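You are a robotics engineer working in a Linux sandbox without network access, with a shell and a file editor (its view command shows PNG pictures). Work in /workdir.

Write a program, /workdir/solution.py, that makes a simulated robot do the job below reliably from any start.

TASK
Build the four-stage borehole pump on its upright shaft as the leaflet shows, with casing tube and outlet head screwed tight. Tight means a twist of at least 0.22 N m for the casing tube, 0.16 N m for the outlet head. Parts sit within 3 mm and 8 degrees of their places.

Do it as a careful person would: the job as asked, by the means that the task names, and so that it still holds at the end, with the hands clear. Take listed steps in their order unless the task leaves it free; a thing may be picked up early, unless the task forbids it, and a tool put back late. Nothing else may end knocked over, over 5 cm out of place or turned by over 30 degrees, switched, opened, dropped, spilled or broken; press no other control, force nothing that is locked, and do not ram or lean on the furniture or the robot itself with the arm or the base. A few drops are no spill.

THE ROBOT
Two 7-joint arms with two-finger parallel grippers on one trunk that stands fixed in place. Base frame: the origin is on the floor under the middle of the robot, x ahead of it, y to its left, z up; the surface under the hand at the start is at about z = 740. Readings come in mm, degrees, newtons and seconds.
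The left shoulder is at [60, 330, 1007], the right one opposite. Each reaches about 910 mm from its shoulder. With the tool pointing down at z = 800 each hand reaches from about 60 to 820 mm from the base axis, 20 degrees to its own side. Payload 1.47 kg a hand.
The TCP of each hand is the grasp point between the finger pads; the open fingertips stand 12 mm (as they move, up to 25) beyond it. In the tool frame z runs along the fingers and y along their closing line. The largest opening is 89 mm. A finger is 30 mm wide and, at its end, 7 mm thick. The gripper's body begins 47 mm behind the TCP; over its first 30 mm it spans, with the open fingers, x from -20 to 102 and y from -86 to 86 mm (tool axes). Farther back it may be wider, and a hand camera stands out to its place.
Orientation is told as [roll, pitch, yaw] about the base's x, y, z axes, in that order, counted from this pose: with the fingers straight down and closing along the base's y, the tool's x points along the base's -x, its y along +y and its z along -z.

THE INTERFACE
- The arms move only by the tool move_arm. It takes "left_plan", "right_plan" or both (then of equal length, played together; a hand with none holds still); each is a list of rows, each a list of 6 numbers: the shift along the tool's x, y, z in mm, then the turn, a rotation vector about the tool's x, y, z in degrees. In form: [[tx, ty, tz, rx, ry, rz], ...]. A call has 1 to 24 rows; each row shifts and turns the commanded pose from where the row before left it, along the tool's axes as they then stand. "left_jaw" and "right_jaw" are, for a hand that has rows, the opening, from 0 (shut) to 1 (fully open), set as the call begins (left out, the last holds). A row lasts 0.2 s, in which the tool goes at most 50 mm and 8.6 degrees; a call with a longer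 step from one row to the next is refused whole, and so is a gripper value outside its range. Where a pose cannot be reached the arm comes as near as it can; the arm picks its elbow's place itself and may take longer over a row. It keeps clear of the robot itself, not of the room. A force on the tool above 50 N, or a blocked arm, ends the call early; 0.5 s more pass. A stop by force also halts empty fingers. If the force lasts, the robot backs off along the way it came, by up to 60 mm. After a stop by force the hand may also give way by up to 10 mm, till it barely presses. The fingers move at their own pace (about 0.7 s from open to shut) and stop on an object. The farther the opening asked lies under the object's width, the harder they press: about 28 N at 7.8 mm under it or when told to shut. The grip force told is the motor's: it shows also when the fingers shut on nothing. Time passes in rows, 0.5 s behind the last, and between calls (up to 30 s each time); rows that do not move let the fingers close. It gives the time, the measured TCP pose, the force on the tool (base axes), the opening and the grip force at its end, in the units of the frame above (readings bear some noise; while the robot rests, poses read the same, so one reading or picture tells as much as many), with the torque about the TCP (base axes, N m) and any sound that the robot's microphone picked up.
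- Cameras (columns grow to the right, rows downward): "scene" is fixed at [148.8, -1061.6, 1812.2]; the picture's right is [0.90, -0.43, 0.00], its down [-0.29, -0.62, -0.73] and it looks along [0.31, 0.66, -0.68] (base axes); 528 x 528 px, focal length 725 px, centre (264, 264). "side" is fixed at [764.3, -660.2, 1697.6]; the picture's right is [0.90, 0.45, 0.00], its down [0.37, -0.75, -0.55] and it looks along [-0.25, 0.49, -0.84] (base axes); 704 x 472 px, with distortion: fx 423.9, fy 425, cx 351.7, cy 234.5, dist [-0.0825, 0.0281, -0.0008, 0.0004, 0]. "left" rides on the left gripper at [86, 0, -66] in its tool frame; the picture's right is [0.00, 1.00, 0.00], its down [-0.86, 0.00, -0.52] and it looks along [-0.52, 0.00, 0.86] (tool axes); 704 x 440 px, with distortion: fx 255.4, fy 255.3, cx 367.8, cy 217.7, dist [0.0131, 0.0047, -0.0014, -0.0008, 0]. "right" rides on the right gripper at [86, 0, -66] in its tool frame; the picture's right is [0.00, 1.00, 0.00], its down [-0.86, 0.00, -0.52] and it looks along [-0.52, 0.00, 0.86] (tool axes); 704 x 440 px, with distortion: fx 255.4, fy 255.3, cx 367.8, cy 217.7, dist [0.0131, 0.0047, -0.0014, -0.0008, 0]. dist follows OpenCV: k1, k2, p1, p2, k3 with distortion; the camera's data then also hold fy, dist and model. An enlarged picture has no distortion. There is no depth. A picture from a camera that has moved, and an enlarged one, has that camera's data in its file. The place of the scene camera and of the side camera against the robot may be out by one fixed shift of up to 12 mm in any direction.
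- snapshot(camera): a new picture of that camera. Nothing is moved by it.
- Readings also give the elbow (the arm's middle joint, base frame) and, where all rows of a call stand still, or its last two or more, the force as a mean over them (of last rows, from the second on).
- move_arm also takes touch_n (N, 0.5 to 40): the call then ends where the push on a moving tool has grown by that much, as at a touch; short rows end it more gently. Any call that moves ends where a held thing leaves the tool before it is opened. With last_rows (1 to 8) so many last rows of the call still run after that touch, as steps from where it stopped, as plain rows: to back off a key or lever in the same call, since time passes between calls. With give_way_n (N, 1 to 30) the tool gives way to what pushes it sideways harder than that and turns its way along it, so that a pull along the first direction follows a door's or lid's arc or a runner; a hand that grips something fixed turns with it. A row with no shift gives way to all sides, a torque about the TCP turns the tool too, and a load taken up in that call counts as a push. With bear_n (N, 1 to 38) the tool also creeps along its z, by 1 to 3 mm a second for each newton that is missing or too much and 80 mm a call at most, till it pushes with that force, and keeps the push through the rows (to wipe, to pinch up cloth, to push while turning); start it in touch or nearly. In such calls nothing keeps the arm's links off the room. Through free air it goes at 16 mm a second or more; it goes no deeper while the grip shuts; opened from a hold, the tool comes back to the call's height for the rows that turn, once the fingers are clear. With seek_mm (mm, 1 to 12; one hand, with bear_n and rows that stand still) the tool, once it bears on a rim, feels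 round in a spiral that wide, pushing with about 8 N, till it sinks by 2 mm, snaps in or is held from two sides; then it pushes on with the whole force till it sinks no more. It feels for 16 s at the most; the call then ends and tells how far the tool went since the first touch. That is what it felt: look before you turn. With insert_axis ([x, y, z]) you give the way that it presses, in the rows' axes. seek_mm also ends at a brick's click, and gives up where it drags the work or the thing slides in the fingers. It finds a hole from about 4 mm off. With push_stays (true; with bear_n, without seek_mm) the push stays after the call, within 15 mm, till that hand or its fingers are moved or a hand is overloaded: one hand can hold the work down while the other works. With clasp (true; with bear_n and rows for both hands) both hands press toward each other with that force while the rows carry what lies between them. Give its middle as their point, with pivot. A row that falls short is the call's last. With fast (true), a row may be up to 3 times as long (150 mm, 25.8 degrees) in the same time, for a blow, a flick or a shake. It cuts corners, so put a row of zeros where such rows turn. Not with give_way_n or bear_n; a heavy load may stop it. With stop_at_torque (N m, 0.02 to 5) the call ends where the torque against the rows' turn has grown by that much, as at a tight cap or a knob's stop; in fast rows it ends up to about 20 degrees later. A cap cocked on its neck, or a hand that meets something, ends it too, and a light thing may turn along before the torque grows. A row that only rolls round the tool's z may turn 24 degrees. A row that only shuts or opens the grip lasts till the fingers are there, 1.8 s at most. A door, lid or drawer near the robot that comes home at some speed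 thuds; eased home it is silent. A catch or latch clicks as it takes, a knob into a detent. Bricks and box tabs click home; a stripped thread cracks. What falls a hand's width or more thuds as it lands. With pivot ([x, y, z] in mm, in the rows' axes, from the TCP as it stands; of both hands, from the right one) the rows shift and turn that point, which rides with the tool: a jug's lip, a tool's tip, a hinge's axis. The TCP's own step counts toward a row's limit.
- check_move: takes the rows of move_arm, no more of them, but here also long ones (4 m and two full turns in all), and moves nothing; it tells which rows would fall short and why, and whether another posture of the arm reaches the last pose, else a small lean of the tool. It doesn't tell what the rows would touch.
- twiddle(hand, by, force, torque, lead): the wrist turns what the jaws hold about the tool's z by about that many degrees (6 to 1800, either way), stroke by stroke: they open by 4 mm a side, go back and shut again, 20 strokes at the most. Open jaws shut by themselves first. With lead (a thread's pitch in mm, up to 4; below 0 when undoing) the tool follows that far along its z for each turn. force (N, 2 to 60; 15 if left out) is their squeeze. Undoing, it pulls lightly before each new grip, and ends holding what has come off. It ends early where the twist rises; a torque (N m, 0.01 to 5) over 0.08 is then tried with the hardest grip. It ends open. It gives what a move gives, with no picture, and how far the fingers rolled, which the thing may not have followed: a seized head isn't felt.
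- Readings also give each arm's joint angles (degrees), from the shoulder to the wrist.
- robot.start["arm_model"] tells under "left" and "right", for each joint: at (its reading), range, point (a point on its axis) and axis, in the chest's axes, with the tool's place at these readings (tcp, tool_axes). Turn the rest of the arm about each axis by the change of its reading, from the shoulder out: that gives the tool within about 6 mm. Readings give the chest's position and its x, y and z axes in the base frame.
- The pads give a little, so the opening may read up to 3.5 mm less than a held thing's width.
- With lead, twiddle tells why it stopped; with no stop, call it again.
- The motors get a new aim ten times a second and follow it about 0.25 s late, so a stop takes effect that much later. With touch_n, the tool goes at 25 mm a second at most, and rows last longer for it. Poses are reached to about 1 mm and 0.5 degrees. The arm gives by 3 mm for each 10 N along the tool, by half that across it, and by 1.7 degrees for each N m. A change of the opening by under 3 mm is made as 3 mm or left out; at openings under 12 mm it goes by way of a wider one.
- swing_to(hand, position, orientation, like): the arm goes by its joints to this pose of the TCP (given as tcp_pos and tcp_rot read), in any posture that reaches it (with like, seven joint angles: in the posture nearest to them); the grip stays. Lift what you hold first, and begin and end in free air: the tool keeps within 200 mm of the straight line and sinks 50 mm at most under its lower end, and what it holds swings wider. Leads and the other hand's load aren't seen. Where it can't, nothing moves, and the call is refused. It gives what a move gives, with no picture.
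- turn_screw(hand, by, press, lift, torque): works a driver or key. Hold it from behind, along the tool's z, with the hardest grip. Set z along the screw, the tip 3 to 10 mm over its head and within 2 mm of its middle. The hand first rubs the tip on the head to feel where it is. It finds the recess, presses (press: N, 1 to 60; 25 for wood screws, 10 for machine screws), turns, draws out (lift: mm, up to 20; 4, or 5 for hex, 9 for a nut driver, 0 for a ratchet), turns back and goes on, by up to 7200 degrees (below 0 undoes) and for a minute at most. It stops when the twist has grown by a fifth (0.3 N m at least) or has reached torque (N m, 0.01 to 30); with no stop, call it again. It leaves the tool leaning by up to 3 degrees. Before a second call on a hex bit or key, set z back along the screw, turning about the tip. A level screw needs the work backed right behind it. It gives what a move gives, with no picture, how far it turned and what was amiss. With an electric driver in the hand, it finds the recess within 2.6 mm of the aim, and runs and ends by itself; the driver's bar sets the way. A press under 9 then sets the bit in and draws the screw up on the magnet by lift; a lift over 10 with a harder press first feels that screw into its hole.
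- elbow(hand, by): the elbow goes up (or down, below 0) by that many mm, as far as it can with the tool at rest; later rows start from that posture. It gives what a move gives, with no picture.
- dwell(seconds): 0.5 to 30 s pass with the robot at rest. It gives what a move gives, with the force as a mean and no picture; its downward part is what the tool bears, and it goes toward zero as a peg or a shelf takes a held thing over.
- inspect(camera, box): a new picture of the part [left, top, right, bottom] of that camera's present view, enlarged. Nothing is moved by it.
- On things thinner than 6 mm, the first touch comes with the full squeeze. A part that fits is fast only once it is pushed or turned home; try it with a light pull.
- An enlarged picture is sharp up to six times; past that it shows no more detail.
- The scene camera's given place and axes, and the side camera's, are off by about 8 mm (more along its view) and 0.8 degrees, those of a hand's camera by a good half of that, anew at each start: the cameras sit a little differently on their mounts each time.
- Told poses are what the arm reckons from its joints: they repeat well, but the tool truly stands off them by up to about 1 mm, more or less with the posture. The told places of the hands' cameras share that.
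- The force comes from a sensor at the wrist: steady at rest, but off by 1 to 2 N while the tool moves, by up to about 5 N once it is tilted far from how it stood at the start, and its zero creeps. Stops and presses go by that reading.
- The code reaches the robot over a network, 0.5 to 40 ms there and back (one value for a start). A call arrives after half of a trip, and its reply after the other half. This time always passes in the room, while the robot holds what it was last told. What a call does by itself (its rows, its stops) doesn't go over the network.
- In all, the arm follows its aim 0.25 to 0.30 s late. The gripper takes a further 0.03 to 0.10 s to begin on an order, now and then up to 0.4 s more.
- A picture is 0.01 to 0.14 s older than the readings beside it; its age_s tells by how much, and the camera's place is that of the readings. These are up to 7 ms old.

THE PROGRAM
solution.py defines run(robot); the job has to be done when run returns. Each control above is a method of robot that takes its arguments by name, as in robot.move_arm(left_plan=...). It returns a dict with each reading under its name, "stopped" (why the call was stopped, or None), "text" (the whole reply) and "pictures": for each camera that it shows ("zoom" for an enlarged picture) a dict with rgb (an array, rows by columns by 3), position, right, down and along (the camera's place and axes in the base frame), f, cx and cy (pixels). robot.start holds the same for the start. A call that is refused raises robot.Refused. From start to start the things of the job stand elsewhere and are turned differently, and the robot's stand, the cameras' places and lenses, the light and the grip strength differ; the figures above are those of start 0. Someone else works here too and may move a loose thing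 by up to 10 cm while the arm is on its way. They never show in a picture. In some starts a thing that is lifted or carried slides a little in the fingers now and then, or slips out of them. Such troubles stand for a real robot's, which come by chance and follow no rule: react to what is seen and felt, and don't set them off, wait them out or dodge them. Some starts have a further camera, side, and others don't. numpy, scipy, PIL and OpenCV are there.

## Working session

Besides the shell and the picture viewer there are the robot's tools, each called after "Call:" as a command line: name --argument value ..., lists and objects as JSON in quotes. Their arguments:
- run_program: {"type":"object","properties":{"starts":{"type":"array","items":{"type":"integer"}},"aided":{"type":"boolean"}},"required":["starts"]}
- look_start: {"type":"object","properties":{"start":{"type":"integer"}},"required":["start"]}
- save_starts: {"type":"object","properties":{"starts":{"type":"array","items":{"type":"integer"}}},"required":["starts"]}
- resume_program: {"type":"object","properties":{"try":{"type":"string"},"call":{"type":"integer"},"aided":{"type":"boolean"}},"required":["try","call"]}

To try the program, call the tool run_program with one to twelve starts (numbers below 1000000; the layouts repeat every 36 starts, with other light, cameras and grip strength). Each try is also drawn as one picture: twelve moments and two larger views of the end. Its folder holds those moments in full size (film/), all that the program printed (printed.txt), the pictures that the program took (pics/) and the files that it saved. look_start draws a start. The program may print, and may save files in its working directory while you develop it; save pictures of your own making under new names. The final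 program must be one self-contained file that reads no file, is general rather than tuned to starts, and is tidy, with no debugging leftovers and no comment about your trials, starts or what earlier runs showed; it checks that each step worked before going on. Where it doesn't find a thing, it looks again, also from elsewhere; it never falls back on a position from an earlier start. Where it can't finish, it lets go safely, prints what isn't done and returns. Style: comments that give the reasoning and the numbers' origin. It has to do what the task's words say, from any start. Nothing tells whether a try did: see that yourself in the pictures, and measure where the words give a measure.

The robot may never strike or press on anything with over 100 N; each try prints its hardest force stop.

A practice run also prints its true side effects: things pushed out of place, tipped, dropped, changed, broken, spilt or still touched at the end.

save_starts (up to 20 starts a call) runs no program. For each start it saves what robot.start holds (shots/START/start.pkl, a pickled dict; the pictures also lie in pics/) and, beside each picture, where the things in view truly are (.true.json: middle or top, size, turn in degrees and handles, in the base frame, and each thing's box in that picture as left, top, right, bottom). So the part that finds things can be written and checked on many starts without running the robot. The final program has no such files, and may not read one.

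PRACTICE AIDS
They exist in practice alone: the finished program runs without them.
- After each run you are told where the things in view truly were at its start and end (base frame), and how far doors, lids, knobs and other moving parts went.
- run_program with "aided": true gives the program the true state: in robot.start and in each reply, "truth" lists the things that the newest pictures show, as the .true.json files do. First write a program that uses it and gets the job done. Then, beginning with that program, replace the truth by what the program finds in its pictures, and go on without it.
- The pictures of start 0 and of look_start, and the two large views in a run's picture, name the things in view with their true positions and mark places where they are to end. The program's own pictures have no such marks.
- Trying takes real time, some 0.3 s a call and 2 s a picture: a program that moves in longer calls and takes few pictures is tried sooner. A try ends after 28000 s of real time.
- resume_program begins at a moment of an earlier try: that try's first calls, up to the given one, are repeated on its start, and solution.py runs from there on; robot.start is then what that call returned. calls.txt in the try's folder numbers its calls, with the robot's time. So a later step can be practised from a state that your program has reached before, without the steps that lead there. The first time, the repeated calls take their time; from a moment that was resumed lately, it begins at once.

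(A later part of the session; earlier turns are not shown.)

Call:
run_program --starts '[0]'

```text
start 0: the program ran to its end; ended at 4 s after 9 calls; force stops 0; side effects: none; picture: runs/005_start0/film.png
truly, at the start (base frame, mm): strainer ring middle [465.0, -4.0, 753.0], turned -54.0 degrees; thrust spacer middle [765.0, 145.0, 746.0], turned -2.0 degrees; stage cup middle [673.0, -111.0, 748.0], turned 96.0 degrees; stage impeller middle [682.0, -193.0, 750.0], turned 100.0 degrees; stage diffuser middle [410.0, -97.0, 746.0], turned 165.0 degrees; stage cup middle [636.0, 167.0, 748.0], turned -103.0 degrees; stage impeller middle [660.0, -33.0, 750.0], turned 37.0 degrees; stage diffuser middle [787.0, -406.0, 746.0], turned -4.0 degrees; stage cup middle [337.0, 139.0, 748.0], turned 57.0 degrees; stage impeller middle [500.0, -272.0, 750.0], turned 70.0 degrees; stage diffuser middle [770.0, -204.0, 746.0], turned 54.0 degrees; stage cup middle [665.0, 263.0, 748.0], turned -99.0 degrees; stage impeller middle [367.0, -234.0, 750.0], turned 150.0 degrees; stage diffuser middle [554.0, -164.0, 746.0], turned -37.0 degrees; bearing sleeve middle [457.0, 83.0, 745.0], turned -76.0 degrees; bearing spider middle [718.0, 349.0, 749.0], turned -159.0 degrees
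truly, at the end (base frame, mm): strainer ring middle [465.0, -4.0, 753.0], turned -54.0 degrees; thrust spacer middle [765.0, 145.0, 746.0], turned -2.0 degrees; stage cup middle [673.0, -111.0, 748.0], turned 96.0 degrees; stage impeller middle [682.0, -193.0, 750.0], turned 100.0 degrees; stage diffuser middle [410.0, -97.0, 746.0], turned 165.0 degrees; stage cup middle [636.0, 167.0, 748.0], turned -103.0 degrees; stage impeller middle [660.0, -33.0, 750.0], turned 37.0 degrees; stage diffuser middle [787.0, -406.0, 746.0], turned -4.0 degrees; stage cup middle [337.0, 139.0, 748.0], turned 57.0 degrees; stage impeller middle [500.0, -272.0, 750.0], turned 70.0 degrees; stage diffuser middle [770.0, -204.0, 746.0], turned 54.0 degrees; stage cup middle [665.0, 263.0, 748.0], turned -99.0 degrees; stage impeller middle [367.0, -234.0, 750.0], turned 150.0 degrees; stage diffuser middle [554.0, -164.0, 746.0], turned -37.0 degrees; bearing sleeve middle [457.0, 83.0, 745.0], turned -76.0 degrees; bearing spider middle [718.0, 349.0, 749.0], turned -159.0 degrees
```

```bash
cd /workdir; python3 -c "
import cv2, numpy as np, glob
d=sorted(glob.glob('runs/*'))[-1]
f=sorted(glob.glob(d+'/pics/*zoom.png'))
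ims=[cv2.imread(x) for x in f]
print([i.shape for i in ims])
cv2.imwrite('v/a.png',np.vstack([np.hstack(ims[:3]),np.hstack(ims[3:])])[::-1,::-1])"
```

```text
[(442, 704, 3), (442, 704, 3), (442, 704, 3), (442, 704, 3), (442, 704, 3), (442, 704, 3)]
```

View /workdir/v/a.png

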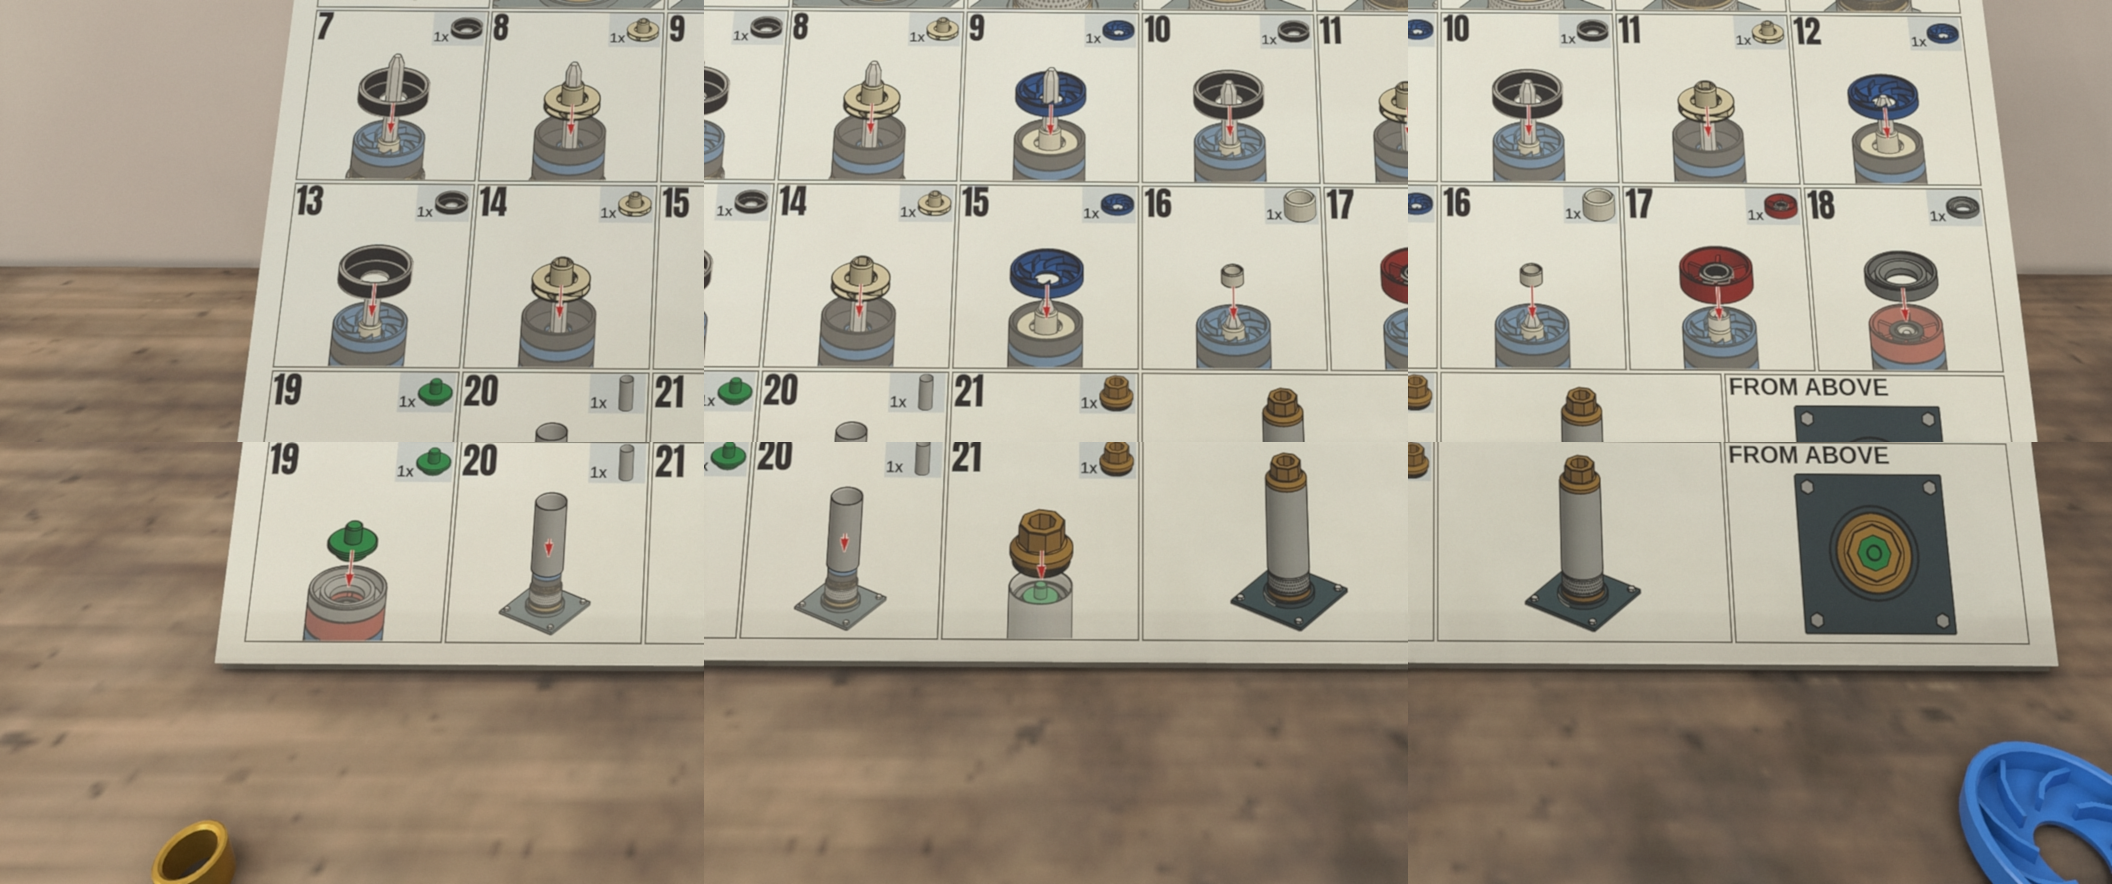

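```bash
cd /workdir; python3 -c "
import cv2, numpy as np, glob
d='runs/004_start0'
f=sorted(glob.glob(d+'/pics/*zoom.png'))
ims=[cv2.imread(x) for x in f]
cv2.imwrite('v/a.png',np.hstack(ims[3:6])[::-1,::-1][:300])
ims=[cv2.resize(cv2.imread(f'shots/{s}/pics/000_scene.png'),(400,400),interpolation=cv2.INTER_AREA) for s in range(20)]
cv2.imwrite('v/b.png',np.vstack([np.hstack(ims[i*5:i*5+5]) for i in range(4)]))
"
```

```text
(no output)
```

View /workdir/v/a.png

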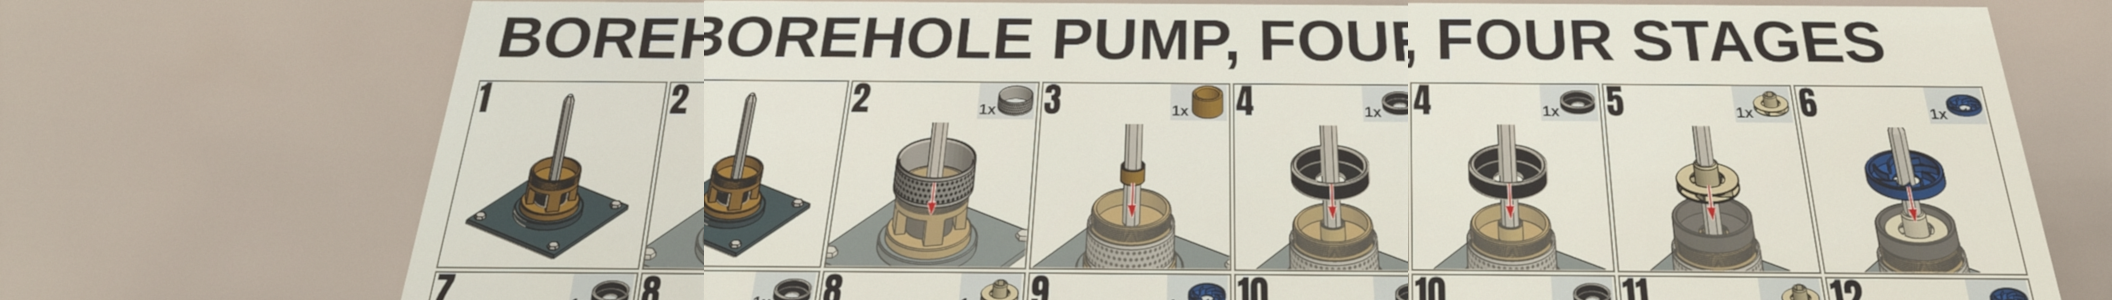

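View /workdir/v/b.png

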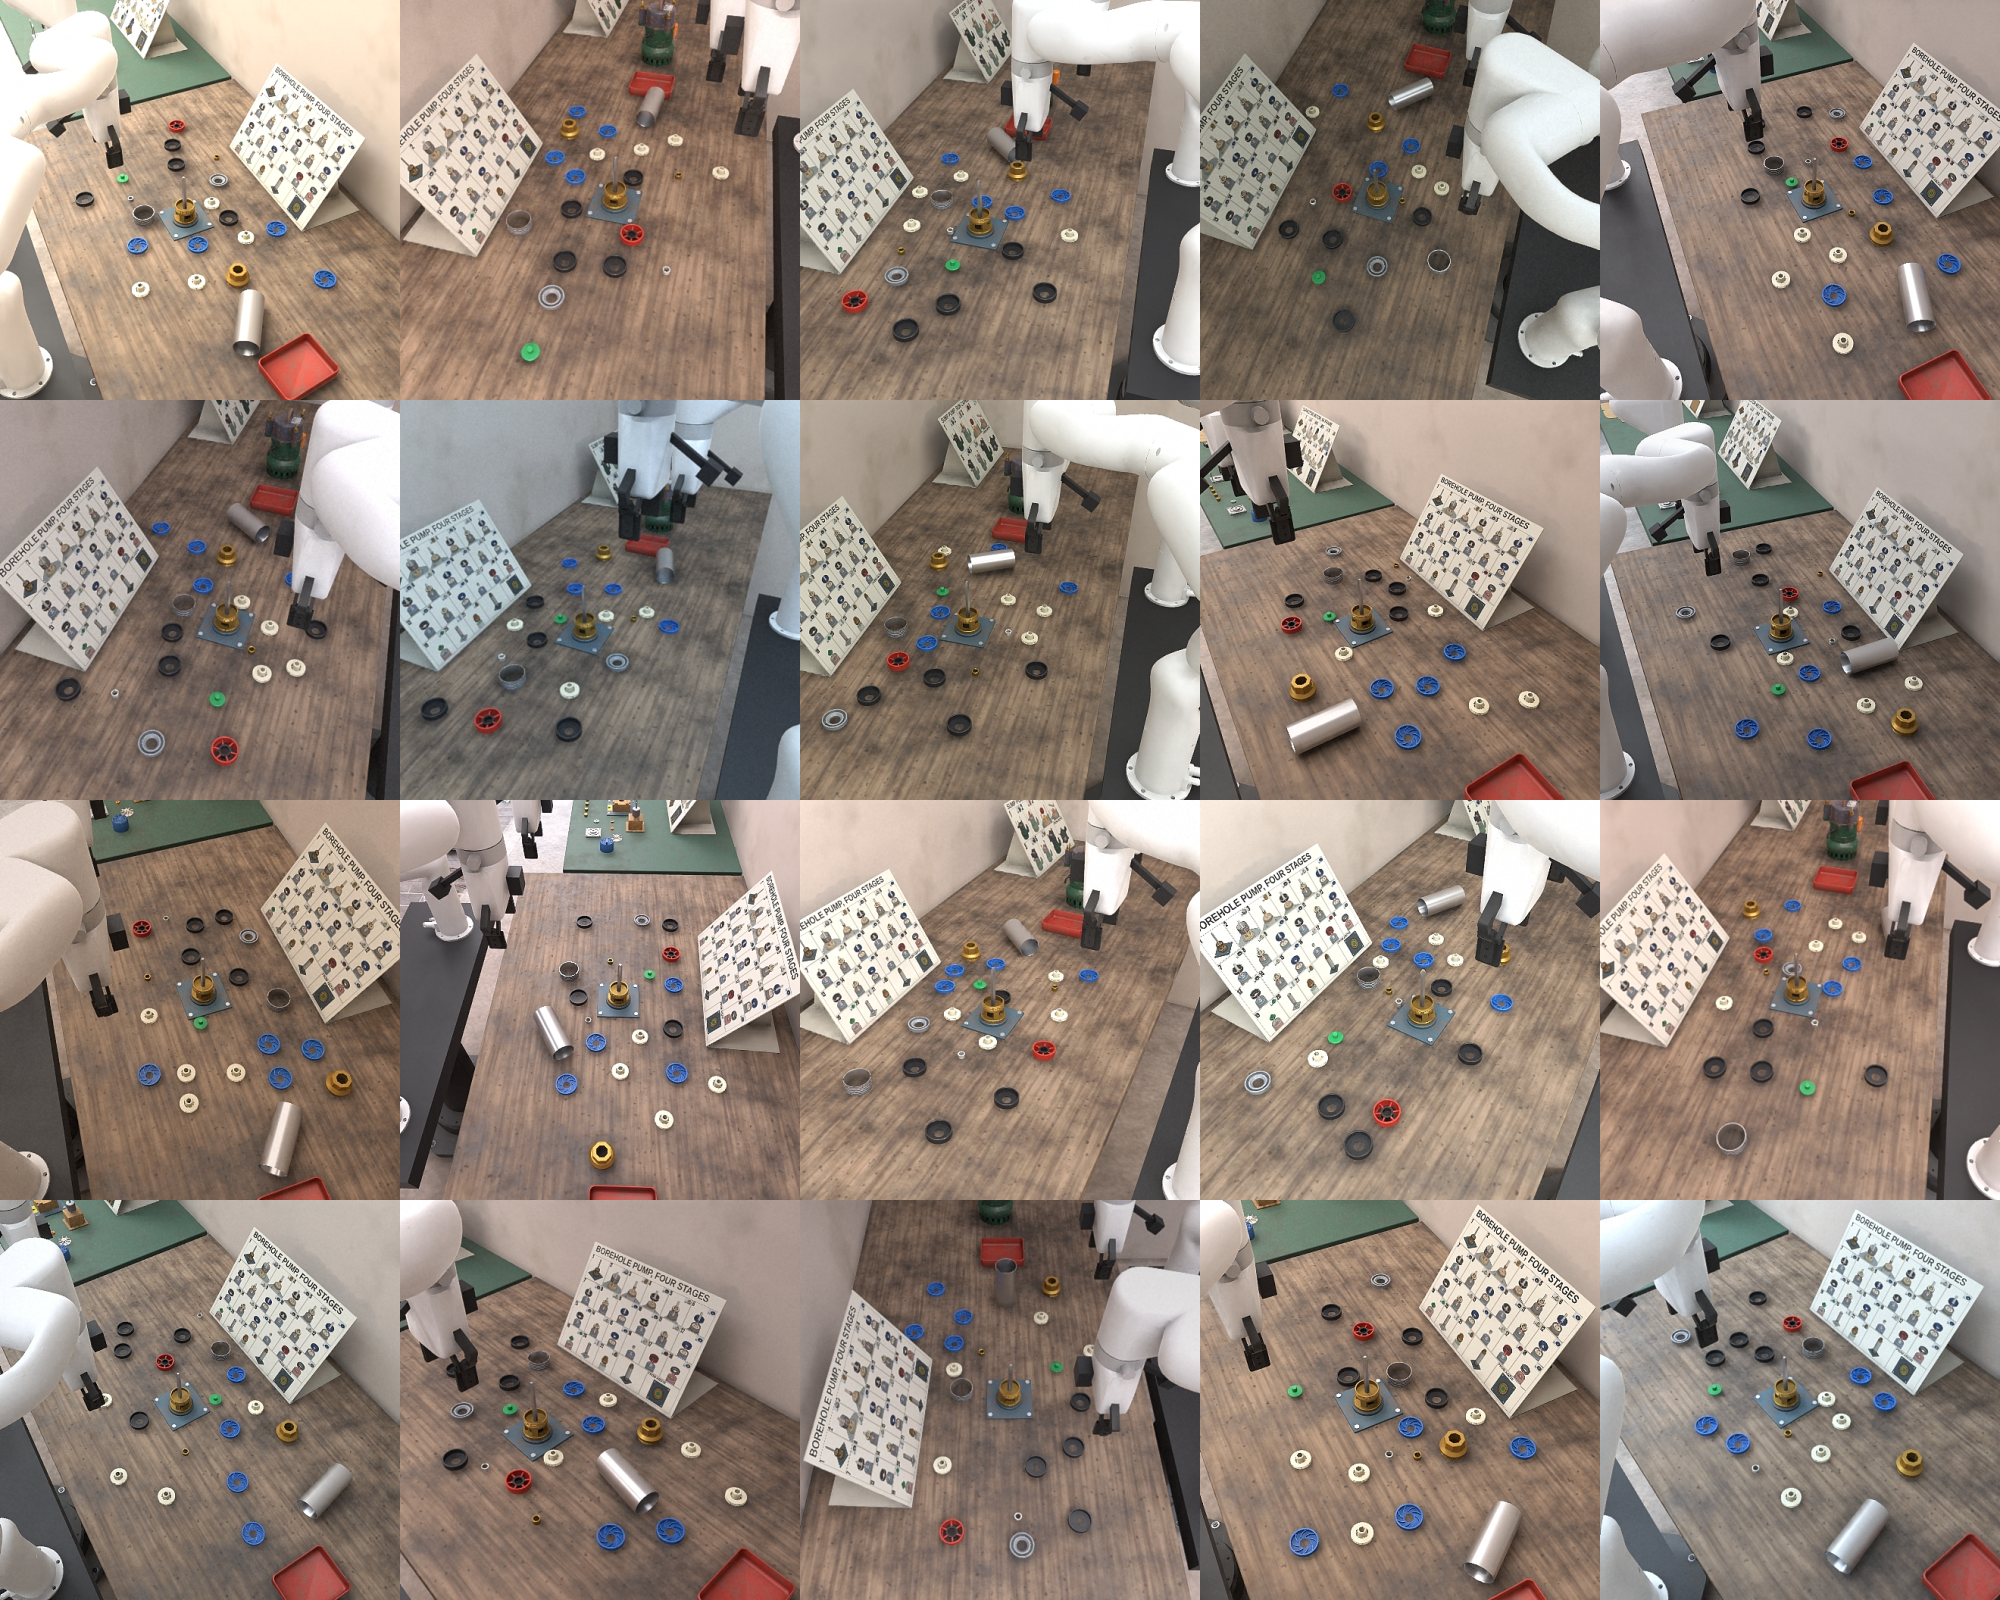

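```bash
cd /workdir; cat > tr.py <<'EOF'
import json,glob,pickle,numpy as np
def truth(s):
    names={}
    for f in glob.glob(f'/workdir/shots/{s}/pics/*.true.json'):
        for t in json.load(open(f))['things']:
            names[(t['name'],tuple(t['centre']))]=t
    return list(names.values())
def start(s): return pickle.load(open(f'/workdir/shots/{s}/start.pkl','rb'))
EOF
python3 -c "
from tr import *
from collections import defaultdict
D=defaultdict(list)
for s in range(20):
    T=truth(s)
    for t in T: D[t['name']].append(t['centre']+t['size']+t['foot_top_z']+[t['tilt']])
    P=np.array([t['centre'][:2] for t in T]);r=np.array([t['size'][0]/2 for t in T])
    d=np.linalg.norm(P[:,None]-P[None],axis=2)-r[:,None]-r[None]+np.eye(len(P))*999
    st=start(s)
    print(s,round(d.min()),st['left_tcp_pos'],st['right_tcp_pos'],list(st['pictures']) if 'pictures' in st else [k for k in ('scene','side') if k in st], st['left']['f'],st['right']['f'],st['right']['rgb'].shape,st['scene']['f'],st['arm_model']['right']['point'][0],st['chest position'])
for k,v in D.items(): print(k,np.min(v,0),np.max(v,0))
"
```

```text
Traceback (most recent call last):
  File "<string>", line 11, in <module>
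    print(s,round(d.min()),st['left_tcp_pos'],st['right_tcp_pos'],list(st['pictures']) if 'pictures' in st else [k for k in ('scene','side') if k in st], st['left']['f'],st['right']['f'],st['right']['rgb'].shape,st['scene']['f'],st['arm_model']['right']['point'][0],st['chest position'])
                                                                                                                                                          ~~^^^^^^^^
KeyError: 'left'
```

```bash
cd /workdir; python3 -c "
from tr import *
from collections import defaultdict
D=defaultdict(list)
for s in range(20):
    T=truth(s)
    for t in T: D[t['name']].append(t['centre']+t['size']+t['foot_top_z']+[t['tilt']])
    P=np.array([t['centre'][:2] for t in T]);r=np.array([t['size'][0]/2 for t in T])
    d=np.linalg.norm(P[:,None]-P[None],axis=2)-r[:,None]-r[None]+np.eye(len(P))*999
    st=start(s);p=st['pictures']
    print(s,round(d.min()),T[0]['foot_top_z'][0],st['left_tcp_pos'],st['right_tcp_pos'],len(p), p['left']['f'],p['right']['f'],p['right']['rgb'].shape,p['scene']['f'],st['arm_model']['right']['point'][0],st['chest position'],st['left_joint angles'][6],st['right_joint angles'][6])
for k,v in D.items(): print(k,np.min(v,0),np.max(v,0))
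"
```

```text
0 31 740.0 [368.1, 134.7, 1101.4] [357.6, -159.1, 1128.6] 4 255.4 255.4 (440, 704, 3) 725.3 [60.0, -330.0, 0.0] [0.2, 0.2, 1007.0] -135.6 -136.3
1 42 740.0 [334.2, 204.4, 1177.2] [385.3, -71.6, 1092.8] 4 255.4 255.4 (440, 704, 3) 554.9 [60.0, -330.0, 0.0] [-0.3, 0.1, 1006.9] -136.8 -141.7
2 33 740.0 [421.5, 191.1, 1078.8] [363.3, -145.5, 1121.3] 4 255.4 255.4 (440, 704, 3) 710.5 [60.0, -330.0, 0.0] [0.2, -0.1, 1006.9] -154.8 -140.4
3 38 740.0 [325.0, 218.5, 1164.8] [383.8, -76.5, 1141.1] 4 255.4 255.4 (440, 704, 3) 527.0 [60.0, -330.0, 0.0] [0.1, -0.1, 1007.0] -140.7 -141.8
4 48 740.0 [400.8, 231.1, 1094.7] [379.2, -98.0, 1139.2] 4 255.4 255.4 (440, 704, 3) 539.4 [60.0, -330.0, 0.0] [0.0, -0.1, 1006.9] -150.8 -141.5
5 32 740.0 [393.4, 243.8, 1114.2] [369.9, -128.7, 1110.9] 4 255.4 255.4 (440, 704, 3) 572.1 [60.0, -330.0, 0.0] [0.1, 0.1, 1007.1] -134.7 -139.8
6 24 740.0 [367.1, 135.9, 1179.7] [362.6, -147.4, 1095.2] 4 255.4 255.4 (440, 704, 3) 530.9 [60.0, -330.0, 0.0] [0.0, -0.0, 1006.9] -138.5 -139.7
7 30 740.0 [359.6, 155.3, 1146.5] [377.8, -104.5, 1136.9] 4 255.4 255.4 (440, 704, 3) 725.3 [60.0, -330.0, 0.0] [-0.1, 0.1, 1007.0] -143.1 -141.0
8 30 740.0 [362.3, 150.1, 1130.2] [351.9, -172.3, 1178.2] 4 255.4 255.4 (440, 704, 3) 541.0 [60.0, -330.0, 0.0] [-0.0, -0.0, 1007.1] -144.4 -138.3
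9 28 740.0 [369.9, 128.5, 1086.6] [365.2, -140.9, 1088.2] 4 255.4 255.4 (440, 704, 3) 725.3 [60.0, -330.0, 0.0] [-0.1, -0.0, 1007.1] -137.7 -139.4
10 31 740.0 [370.7, 125.5, 1133.9] [340.8, -193.4, 1144.6] 4 255.4 255.4 (440, 704, 3) 557.8 [60.0, -330.0, 0.0] [0.2, -0.1, 1006.9] -144.8 -137.6
11 40 740.0 [392.9, 244.4, 1112.8] [382.0, -86.0, 1141.4] 4 255.4 255.4 (440, 704, 3) 509.9 [60.0, -330.0, 0.0] [-0.0, 0.1, 1006.9] -144.2 -141.9
12 32 740.0 [322.0, 222.6, 1155.8] [367.6, -135.8, 1125.6] 4 255.4 255.4 (440, 704, 3) 725.3 [60.0, -330.0, 0.0] [-0.1, 0.0, 1007.0] -138.3 -140.1
13 26 740.0 [360.1, 153.5, 1175.3] [363.0, -148.0, 1135.9] 4 255.4 255.4 (440, 704, 3) 588.4 [60.0, -330.0, 0.0] [0.2, -0.1, 1007.0] -134.9 -139.3
14 33 740.0 [344.0, 187.6, 1170.0] [372.1, -121.3, 1109.3] 4 255.4 255.4 (440, 704, 3) 560.1 [60.0, -330.0, 0.0] [-0.1, -0.0, 1006.9] -136.1 -140.4
15 35 740.0 [364.6, 142.5, 1121.5] [333.7, -204.7, 1143.4] 4 255.4 255.4 (440, 704, 3) 561.1 [60.0, -330.0, 0.0] [-0.1, 0.2, 1007.0] -141.3 -137.6
16 36 740.0 [377.2, 105.3, 1088.8] [360.1, -153.5, 1102.2] 4 255.4 255.4 (440, 704, 3) 646.2 [60.0, -330.0, 0.0] [-0.1, -0.0, 1007.2] -140.4 -140.2
17 26 740.0 [424.3, 260.1, 1085.3] [381.6, -88.7, 1102.0] 4 255.4 255.4 (440, 704, 3) 578.2 [60.0, -330.0, 0.0] [0.2, -0.1, 1007.1] -156.4 -140.8
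18 41 740.0 [369.8, 127.9, 1133.7] [341.1, -192.3, 1107.1] 4 255.4 255.4 (440, 704, 3) 703.9 [60.0, -330.0, 0.0] [0.1, -0.1, 1006.9] -144.9 -138.0
19 36 740.0 [426.2, 180.4, 1082.0] [356.8, -161.8, 1146.2] 4 255.4 255.4 (440, 704, 3) 611.3 [60.0, -330.0, 0.0] [0.0, 0.1, 1006.9] -142.3 -139.5
strainer ring [351. -93. 753.  59.  59.  26. 740. 766.   0.] [772. 410. 753.  59.  59.  26. 740. 766.   0.]
thrust spacer [ 417. -287.  746.   17.   17.   12.  740.  752.    0.] [794. 221. 746.  17.  17.  12. 740. 752.   0.]
stage cup [ 325. -168.  748.   54.   54.   16.  740.  755.    0.] [838. 445. 748.  54.  54.  16. 740. 755.   0.]
stage impeller [ 316. -481.  750.   42.   43.   21.  740.  761.    0.] [870. 227. 750.  42.  43.  21. 740. 761.   0.]
stage diffuser [ 318. -509.  746.   54.   54.   12.  740.  751.    0.] [872.  98. 746.  54.  54.  12. 740. 751.   0.]
bearing sleeve [ 396. -257.  745.   16.   16.   11.  740.  751.    0.] [788. 354. 745.  16.  16.  11. 740. 751.   0.]
bearing spider [ 403. -148.  749.   54.   54.   18.  740.  759.    0.] [781. 404. 749.  54.  54.  18. 740. 759.   0.]
```

```bash
cd /workdir; cat > lib0.py <<'EOF'
import numpy as np, cv2, json
from scipy.spatial.transform import Rotation as Rot
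R0=np.diag([-1.,1,-1])
def rpy(r,p,y): return Rot.from_euler('xyz',[r,p,y],degrees=True).as_matrix()@R0
def Rz(a): return Rot.from_euler('z',a,degrees=True).as_matrix()
def Ry(a): return Rot.from_euler('y',a,degrees=True).as_matrix()
def ori(yaw,tilt=0): return Rz(yaw)@R0@Ry(tilt)
def rows(p0,Ra,p1,Rb,step=45):
    rv=Rot.from_matrix(Ra.T@Rb).as_rotvec()
    n=int(max(1,np.ceil(np.linalg.norm(p1-p0)/step),np.ceil(np.degrees(np.linalg.norm(rv))/8)))
    out=[];R=Ra
    for i in range(n):
        out.append([*(R.T@(p1-p0)/n),*np.degrees(rv/n)])
        R=R@Rot.from_rotvec(rv/n).as_matrix()
    return [[float(x) for x in r] for r in out]
class B:
    def __init__(s,robot):
        s.r=robot;s.s=robot.start;s.log=open('log.txt','w');s.last={h:robot.start['pictures'].get(h) for h in('left','right')} if 'pictures' in robot.start else {}
    def pose(s,h): return np.array(s.s[h+"_tcp_pos"]),rpy(*s.s[h+"_tcp_rot"])
    def L(s,*a): print(*a,file=s.log,flush=True)
    def st(s,h,tag=''):
        d=s.s; s.L(tag,d['t'],h,d[h+'_tcp_pos'],d[h+'_tcp_rot'],'F',d[h+'_contact_force'],'T',d[h+'_ft_torque'],'w',d[h+'_grip_width'],d[h+'_finger_force'],'j',d[h+'_joint angles'],d['stopped'],{k:v for k,v in d.items() if not k.startswith(('left','right','chest')) and k not in('t','text','stopped','pictures','truth','arm_model')})
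    def go(s,h,p,R,jaw=None,step=45,still=0,**kw):
        rr=rows(*s.pose(h),np.array(p,float),R,step)+[[0]*6]*still
        while rr:
            k=dict(kw);k[h+'_plan']=rr[:24];rr=rr[24:]
            if jaw is not None:k[h+'_jaw']=jaw/88.8 if jaw<88.8 else 1
            s.s=s.r.move_arm(**k); s.st(h,'go '+str(np.round(p,1)))
            if s.s['stopped']:break
    def jaw(s,h,w,n=1):
        s.s=s.r.move_arm(**{h+'_plan':[[0]*6]*n,h+'_jaw':min(1,w/88.8)}); s.st(h,'jaw')
    def proj(s,h,P):
        p,R=s.pose(h)
        c=p+R@[86,0,-66]; ax=R@np.array([[0,1,0],[-.8556,0,-.5176],[-.5176,0,.8556]]).T
        q=ax.T@(np.array(P)-c)
        return 367.8+255.4*q[0]/q[2],217.7+255.4*q[1]/q[2],q[2]
    def zoom(s,h,P,rad):
        u,v,d=s.proj(h,P);r=max(rad*255.4/d,36.7)
        box=[u-1.6*r,v-r,u+1.6*r,v+r]
        box=[max(0,box[0]),max(0,box[1]),min(704,box[2]),min(440,box[3])]
        return s.r.inspect(camera=h,box=[int(round(b)) for b in box])['pictures']['zoom']
    def aim(s,h,P,dist,yaw,tilt=0,pix=(0,0)):
        R=ori(yaw,tilt); a=np.array([-.5176,0,.8556])+pix[1]*np.array([-.8556,0,-.5176]);a/=np.linalg.norm(a)
        s.go(h,np.array(P)-R@(a*dist+[86,0,-66]),R)
EOF
cat > solution.py <<'EOF'
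import sys; sys.path.insert(0,'/workdir')
from lib0 import *
def run(robot):
    b=B(robot)
    b.go("left",[380,330,1150],ori(0))
    P=np.array([556,-45,0.])
    for yaw in (0,-60,-120,-180,-240,-300):
        b.go("right",P+[0,0,1000],ori(yaw))
        robot.snapshot(camera="right")
        b.zoom("right",P+[0,0,850],60)
    for yaw,tilt in ((-180,20),(-120,-20),(-60,20),(-20,-25)):
        b.aim("right",P+[0,0,780],330,yaw,tilt)
        robot.snapshot(camera="right")
        b.zoom("right",P+[0,0,830],90)
    b.go("right",P+[-100,-200,1000],ori(-60))
    robot.snapshot(camera="right")
    b.go("right",P+[-100,-200,900],ori(-60))
    robot.snapshot(camera="right")
    for p in ([367,-234,750],[410,-97,746]):
        b.aim("right",p,170,-30);b.go("right",b.pose("right")[0]+[0,0,.1],ori(-30))
        b.zoom("right",p,30)
    b.go("right",[400,-250,1000],ori(-30))
    for p,yaw in (([337,139,748],0),([465,-4,753],0),([457,83,745],10),([718,349,749],20),([765,145,746],10)):
        b.aim("left",p,200,yaw)
        b.zoom("left",p,30)
        robot.snapshot(camera="left")
EOF
```

```text
(no output)
```

```bash
cd /workdir; python3 -c "
from tr import *
from lib0 import *
import glob
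def load(f):
    j=json.load(open(f));return j
# triangulate shaft tip roughly from scene zoom + plane
j=load('runs/003_start0/pics/002_zoom.json')
def ray(j,u,v): return np.array(j['along'])+np.array(j['right'])*(u-j['cx'])/j['f']+np.array(j['down'])*(v-j['cy'])/j['f']
def hit(j,u,v,z):
    d=ray(j,u,v);c=np.array(j['position']);return c+d*(z-c[2])/d[2]
B_=[hit(j,u-528,v,750) for u,v in ((607,296),(861,211),(978,385),(717,476))]
print(np.round(B_),np.mean(B_,0))
c=np.mean(B_,0)
for u,v in ((776,25),(786,265),(786,237)):
    for z in np.arange(740,960,1.):
        p=hit(j,u-528,v,z)
        if (p-c)[:2]@np.array(j['along'][:2])<0: print(p);break
D=[]
for s in range(20):
    for t in truth(s):
        p=np.array(t['centre'][:2]);D.append((round(min(np.hypot(p[0]-60,p[1]-330),np.hypot(p[0]-60,p[1]+330))),s,t['name'],list(p)))
D.sort();print(D[:3]);print([(d[0],d[1],d[2][-5:]) for d in D[-40:]])
"
```

```text
[[ 519.  -31.  750.]
 [ 620.  -30.  750.]
 [ 619. -128.  750.]
 [ 519. -129.  750.]] [569.26723907 -79.71285233 750.        ]
[566.9680003  -79.29385423 897.        ]
[568.15544823 -79.65341329 787.        ]
[568.14085966 -80.32926121 801.        ]
[(260, 18, 'stage diffuser', [np.float64(318.0), np.float64(-360.0)]), (285, 7, 'stage diffuser', [np.float64(340.0), np.float64(-277.0)]), (288, 15, 'stage impeller', [np.float64(323.0), np.float64(-212.0)])]
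[(726, 13, 'fuser'), (727, 1, ' ring'), (729, 0, 'pacer'), (729, 11, 'pider'), (729, 11, 'e cup'), (729, 13, 'eller'), (731, 0, 'fuser'), (731, 6, 'e cup'), (732, 15, 'fuser'), (736, 9, 'eller'), (736, 14, 'eller'), (740, 19, ' ring'), (741, 13, ' ring'), (744, 7, ' ring'), (746, 8, 'pacer'), (746, 16, 'fuser'), (746, 16, 'eller'), (746, 18, 'fuser'), (748, 9, 'pacer'), (748, 15, 'leeve'), (751, 1, 'fuser'), (751, 13, 'fuser'), (752, 4, 'fuser'), (756, 11, 'e cup'), (756, 11, 'fuser'), (757, 18, 'e cup'), (760, 8, 'leeve'), (760, 9, 'fuser'), (761, 3, 'fuser'), (761, 8, 'eller'), (765, 6, 'eller'), (773, 15, ' ring'), (778, 5, 'e cup'), (782, 2, 'eller'), (785, 12, 'fuser'), (788, 17, 'fuser'), (797, 12, 'fuser'), (810, 11, 'eller'), (815, 5, 'fuser'), (830, 3, 'eller')]
```

```bash
cd /workdir; sed -i 's/556,-45,0\./569,-80,0./' solution.py
```

```text
(no output)
```

Call:
run_program --starts '[0]'

```text
start 0: the program ran to its end; ended at 48 s after 57 calls; force stops 0; side effects: none; picture: runs/006_start0/film.png
truly, at the start (base frame, mm): strainer ring middle [465.0, -4.0, 753.0], turned -54.0 degrees; thrust spacer middle [765.0, 145.0, 746.0], turned -2.0 degrees; stage cup middle [673.0, -111.0, 748.0], turned 96.0 degrees; stage impeller middle [682.0, -193.0, 750.0], turned 100.0 degrees; stage diffuser middle [410.0, -97.0, 746.0], turned 165.0 degrees; stage cup middle [636.0, 167.0, 748.0], turned -103.0 degrees; stage impeller middle [660.0, -33.0, 750.0], turned 37.0 degrees; stage diffuser middle [787.0, -406.0, 746.0], turned -4.0 degrees; stage cup middle [337.0, 139.0, 748.0], turned 57.0 degrees; stage impeller middle [500.0, -272.0, 750.0], turned 70.0 degrees; stage diffuser middle [770.0, -204.0, 746.0], turned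 54.0 degrees; stage cup middle [665.0, 263.0, 748.0], turned -99.0 degrees; stage impeller middle [367.0, -234.0, 750.0], turned 150.0 degrees; stage diffuser middle [554.0, -164.0, 746.0], turned -37.0 degrees; bearing sleeve middle [457.0, 83.0, 745.0], turned -76.0 degrees; bearing spider middle [718.0, 349.0, 749.0], turned -159.0 degrees
truly, at the end (base frame, mm): strainer ring middle [465.0, -4.0, 753.0], turned -54.0 degrees; thrust spacer middle [765.0, 145.0, 746.0], turned -2.0 degrees; stage cup middle [673.0, -111.0, 748.0], turned 96.0 degrees; stage impeller middle [682.0, -193.0, 750.0], turned 100.0 degrees; stage diffuser middle [410.0, -97.0, 746.0], turned 165.0 degrees; stage cup middle [636.0, 167.0, 748.0], turned -103.0 degrees; stage impeller middle [660.0, -33.0, 750.0], turned 37.0 degrees; stage diffuser middle [787.0, -406.0, 746.0], turned -4.0 degrees; stage cup middle [337.0, 139.0, 748.0], turned 57.0 degrees; stage impeller middle [500.0, -272.0, 750.0], turned 70.0 degrees; stage diffuser middle [770.0, -204.0, 746.0], turned 54.0 degrees; stage cup middle [665.0, 263.0, 748.0], turned -99.0 degrees; stage impeller middle [367.0, -234.0, 750.0], turned 150.0 degrees; stage diffuser middle [554.0, -164.0, 746.0], turned -37.0 degrees; bearing sleeve middle [457.0, 83.0, 745.0], turned -76.0 degrees; bearing spider middle [718.0, 349.0, 749.0], turned -159.0 degrees
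```

```bash
cd /workdir; cat > mont.py <<'EOF'
import sys,glob,cv2,numpy as np
# usage: mont.py cols width files...
cols=int(sys.argv[1]);w=int(sys.argv[2]);fs=sys.argv[3:]
ims=[]
for f in fs:
    i=cv2.imread(f);i=cv2.resize(i,(w,int(i.shape[0]*w/i.shape[1])),interpolation=cv2.INTER_AREA)
    cv2.putText(i,f.split('/')[-1][:-4],(3,14),0,.5,(0,255,255),1);ims.append(i)
h=max(i.shape[0] for i in ims)
ims=[np.pad(i,((0,h-i.shape[0]),(0,0),(0,0))) for i in ims]
while len(ims)%cols: ims.append(ims[0]*0)
cv2.imwrite('/workdir/v/a.png',np.vstack([np.hstack(ims[i:i+cols]) for i in range(0,len(ims),cols)]))
EOF
d=$(ls -d runs/* | tail -1); ls $d; cut -c1-200 $d/log.txt; python3 mont.py 3 600 $(ls $d/pics/*zoom.png | head -12)
```

```text
calls.txt
film
film.png
log.txt
pics
printed.txt
solution.py
go [ 380  330 1150] 2.4 left [380.1, 329.3, 1149.7] [0.0, 0.0, 0.0] F [0.0, 0.2, 0.2] T [-0.04, -0.01, -0.01] w 88.8 0.1 j [61.6, -40.3, -36.6, 111.6, -23.2, 101.6, -152.8] None {}
go [ 569.  -80. 1000.] 5.0 right [569.0, -80.1, 1001.1] [0.0, 0.0, 0.0] F [-0.1, -0.2, -0.1] T [0.02, -0.02, 0.0] w 88.8 0.1 j [58.5, 22.3, -40.2, 87.8, 14.7, 75.3, -163.3] None {}
go [ 569.  -80. 1000.] 7.2 right [568.7, -80.1, 1000.9] [0.1, 0.0, -59.9] F [-0.2, 0.0, -0.2] T [-0.02, -0.03, -0.01] w 88.8 0.0 j [66.6, 25.6, -51.4, 87.8, 20.3, 76.4, -107.0] None {}
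go [ 569.  -80. 1000.] 10.3 right [568.8, -80.1, 998.5] [0.1, 0.0, -120.1] F [-0.2, 0.3, 0.0] T [-0.05, -0.03, 0.0] w 88.8 0.0 j [73.5, 30.9, -62.6, 87.5, 27.6, 78.5, -51.2] None {}
go [ 569.  -80. 1000.] 12.5 right [568.8, -79.9, 1000.3] [-0.1, -0.1, 179.9] F [-0.4, 0.1, -0.3] T [-0.01, -0.06, 0.0] w 88.8 0.0 j [77.9, 38.1, -73.3, 86.3, 36.7, 82.9, 3.6] None {}
go [ 569.  -80. 1000.] 14.8 right [568.8, -80.3, 1000.4] [0.1, 0.1, 119.8] F [-0.2, 0.0, 0.1] T [0.0, -0.02, 0.0] w 88.8 0.0 j [80.1, 45.4, -81.9, 85.4, 44.8, 87.6, 59.3] None {}
go [ 569.  -80. 1000.] 17.0 right [569.0, -80.4, 1000.7] [-0.2, 0.1, 60.4] F [-0.1, 0.3, 0.0] T [-0.05, -0.03, 0.01] w 88.8 0.2 j [80.8, 53.4, -90.0, 84.6, 53.4, 93.1, 114.7] None {}
go [ 574.7  -80.  1012.3] 20.9 right [574.4, -79.2, 1011.6] [0.0, 19.6, -179.8] F [-0.5, -0.6, -0.2] T [0.1, -0.07, 0.04] w 88.8 0.1 j [101.8, 36.0, -88.5, 106.6, 36.2, 56.1, 3.3] None {}
go [645.8  53.1 954.3] 23.0 right [623.4, 9.2, 972.6] [4.7, -7.3, -139.4] F [-0.2, 0.1, -0.6] T [-0.04, -0.03, 0.01] w 88.8 0.1 j [40.1, 65.0, -46.3, 18.4, 35.3, 107.6, -15.9] None {}
go [ 566.2  -75.1 1012.3] 25.9 right [565.3, -73.7, 1012.8] [0.0, 20.2, -60.3] F [0.1, 0.8, 1.4] T [-0.16, 0.02, 0.05] w 88.8 0.1 j [49.6, 24.9, -40.2, 83.4, 35.0, 85.4, -114.0] None {}
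go [410.8 -22.4 940.2] 28.2 right [411.0, -22.5, 940.6] [0.2, -25.1, -20.2] F [-0.6, -0.9, -0.6] T [0.12, -0.11, 0.07] w 88.8 0.1 j [79.6, -4.7, -28.9, 130.0, -34.4, 50.6, -87.8] None {}
go [ 469. -280. 1000.] 30.2 right [468.9, -281.0, 999.8] [-0.1, 0.2, -59.9] F [-0.1, 0.4, -0.1] T [-0.05, -0.02, 0.0] w 88.8 0.0 j [68.1, -22.0, -53.9, 123.6, -18.5, 70.9, -97.6] None {}
go [ 469. -280.  900.] 31.6 right [469.7, -280.7, 901.2] [-0.1, -0.3, -60.0] F [-0.2, 0.1, -0.1] T [-0.02, -0.03, 0.0] w 88.8 0.0 j [70.7, -12.7, -62.0, 134.6, -14.6, 52.3, -101.7] None {}
go [ 365.3 -233.   829.5] 33.0 right [365.3, -231.6, 828.4] [0.1, -0.1, -30.1] F [-0.2, 0.0, 0.1] T [-0.01, -0.02, 0.0] w 88.8 0.1 j [70.1, -23.7, -55.7, 156.4, -30.1, 41.4, -109.7] None {}
go [ 365.3 -231.6  828.5] 33.8 right [365.6, -231.8, 828.7] [0.1, 0.0, -30.3] F [-0.1, 0.1, -0.1] T [-0.01, -0.02, 0.0] w 88.8 0.0 j [70.1, -23.7, -55.8, 156.3, -29.9, 41.4, -109.8] None {}
go [408.3 -96.  825.5] 35.1 right [407.2, -96.1, 825.2] [-0.3, 0.1, -30.0] F [-0.1, -0.1, -0.1] T [0.01, -0.02, 0.0] w 88.8 0.0 j [91.7, 7.7, -57.5, 138.0, 10.3, 38.7, -123.7] None {}
go [407.2 -96.1 825.3] 35.9 right [406.9, -96.6, 825.2] [-0.2, 0.1, -29.9] F [-0.2, -0.2, -0.1] T [0.02, -0.03, 0.0] w 88.8 0.0 j [91.7, 7.4, -57.5, 138.2, 10.1, 38.4, -123.7] None {}
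go [ 400 -250 1000] 37.7 right [400.1, -250.9, 998.9] [0.5, 0.0, -29.6] F [-0.3, 0.2, 0.2] T [-0.03, -0.03, 0.0] w 88.8 0.0 j [71.2, -39.2, -46.6, 134.2, -27.9, 76.3, -111.5] None {}
go [319.5 139.  853.1] 39.9 left [319.0, 139.6, 852.8] [0.2, 0.1, 0.1] F [0.0, -0.3, 0.1] T [0.04, -0.01, 0.0] w 88.8 0.2 j [71.9, -22.1, -36.9, 155.3, -18.9, 44.5, -129.1] None {}
go [447.5  -4.  858.1] 42.3 left [447.4, -3.8, 859.1] [0.0, 0.0, 0.0] F [-0.2, 0.3, 0.1] T [-0.04, -0.04, 0.0] w 88.8 0.2 j [75.0, 18.8, -36.5, 116.0, 14.6, 49.6, -149.6] None {}
go [439.7  80.  850.1] 43.5 left [439.6, 80.7, 849.6] [-0.1, 0.0, 10.0] F [-0.2, 0.0, -0.1] T [0.01, -0.03, 0.0] w 88.8 0.0 j [76.4, 9.2, -43.7, 129.8, 9.3, 43.8, -143.6] None {}
go [701.5 343.  854.1] 45.9 left [702.9, 342.2, 854.2] [-0.4, 0.0, 20.0] F [0.3, -0.4, 0.3] T [0.03, 0.02, 0.0] w 88.8 0.1 j [21.7, 45.0, -33.6, 77.6, 26.1, 64.9, -175.1] None {}
go [747.7 142.  851.1] 47.7 left [746.2, 142.0, 850.3] [0.3, 0.0, 9.8] F [-0.2, -0.3, 0.2] T [0.04, -0.03, 0.0] w 88.8 0.1 j [24.2, 65.1, -25.7, 38.3, 23.3, 80.0, -161.8] None {}
```

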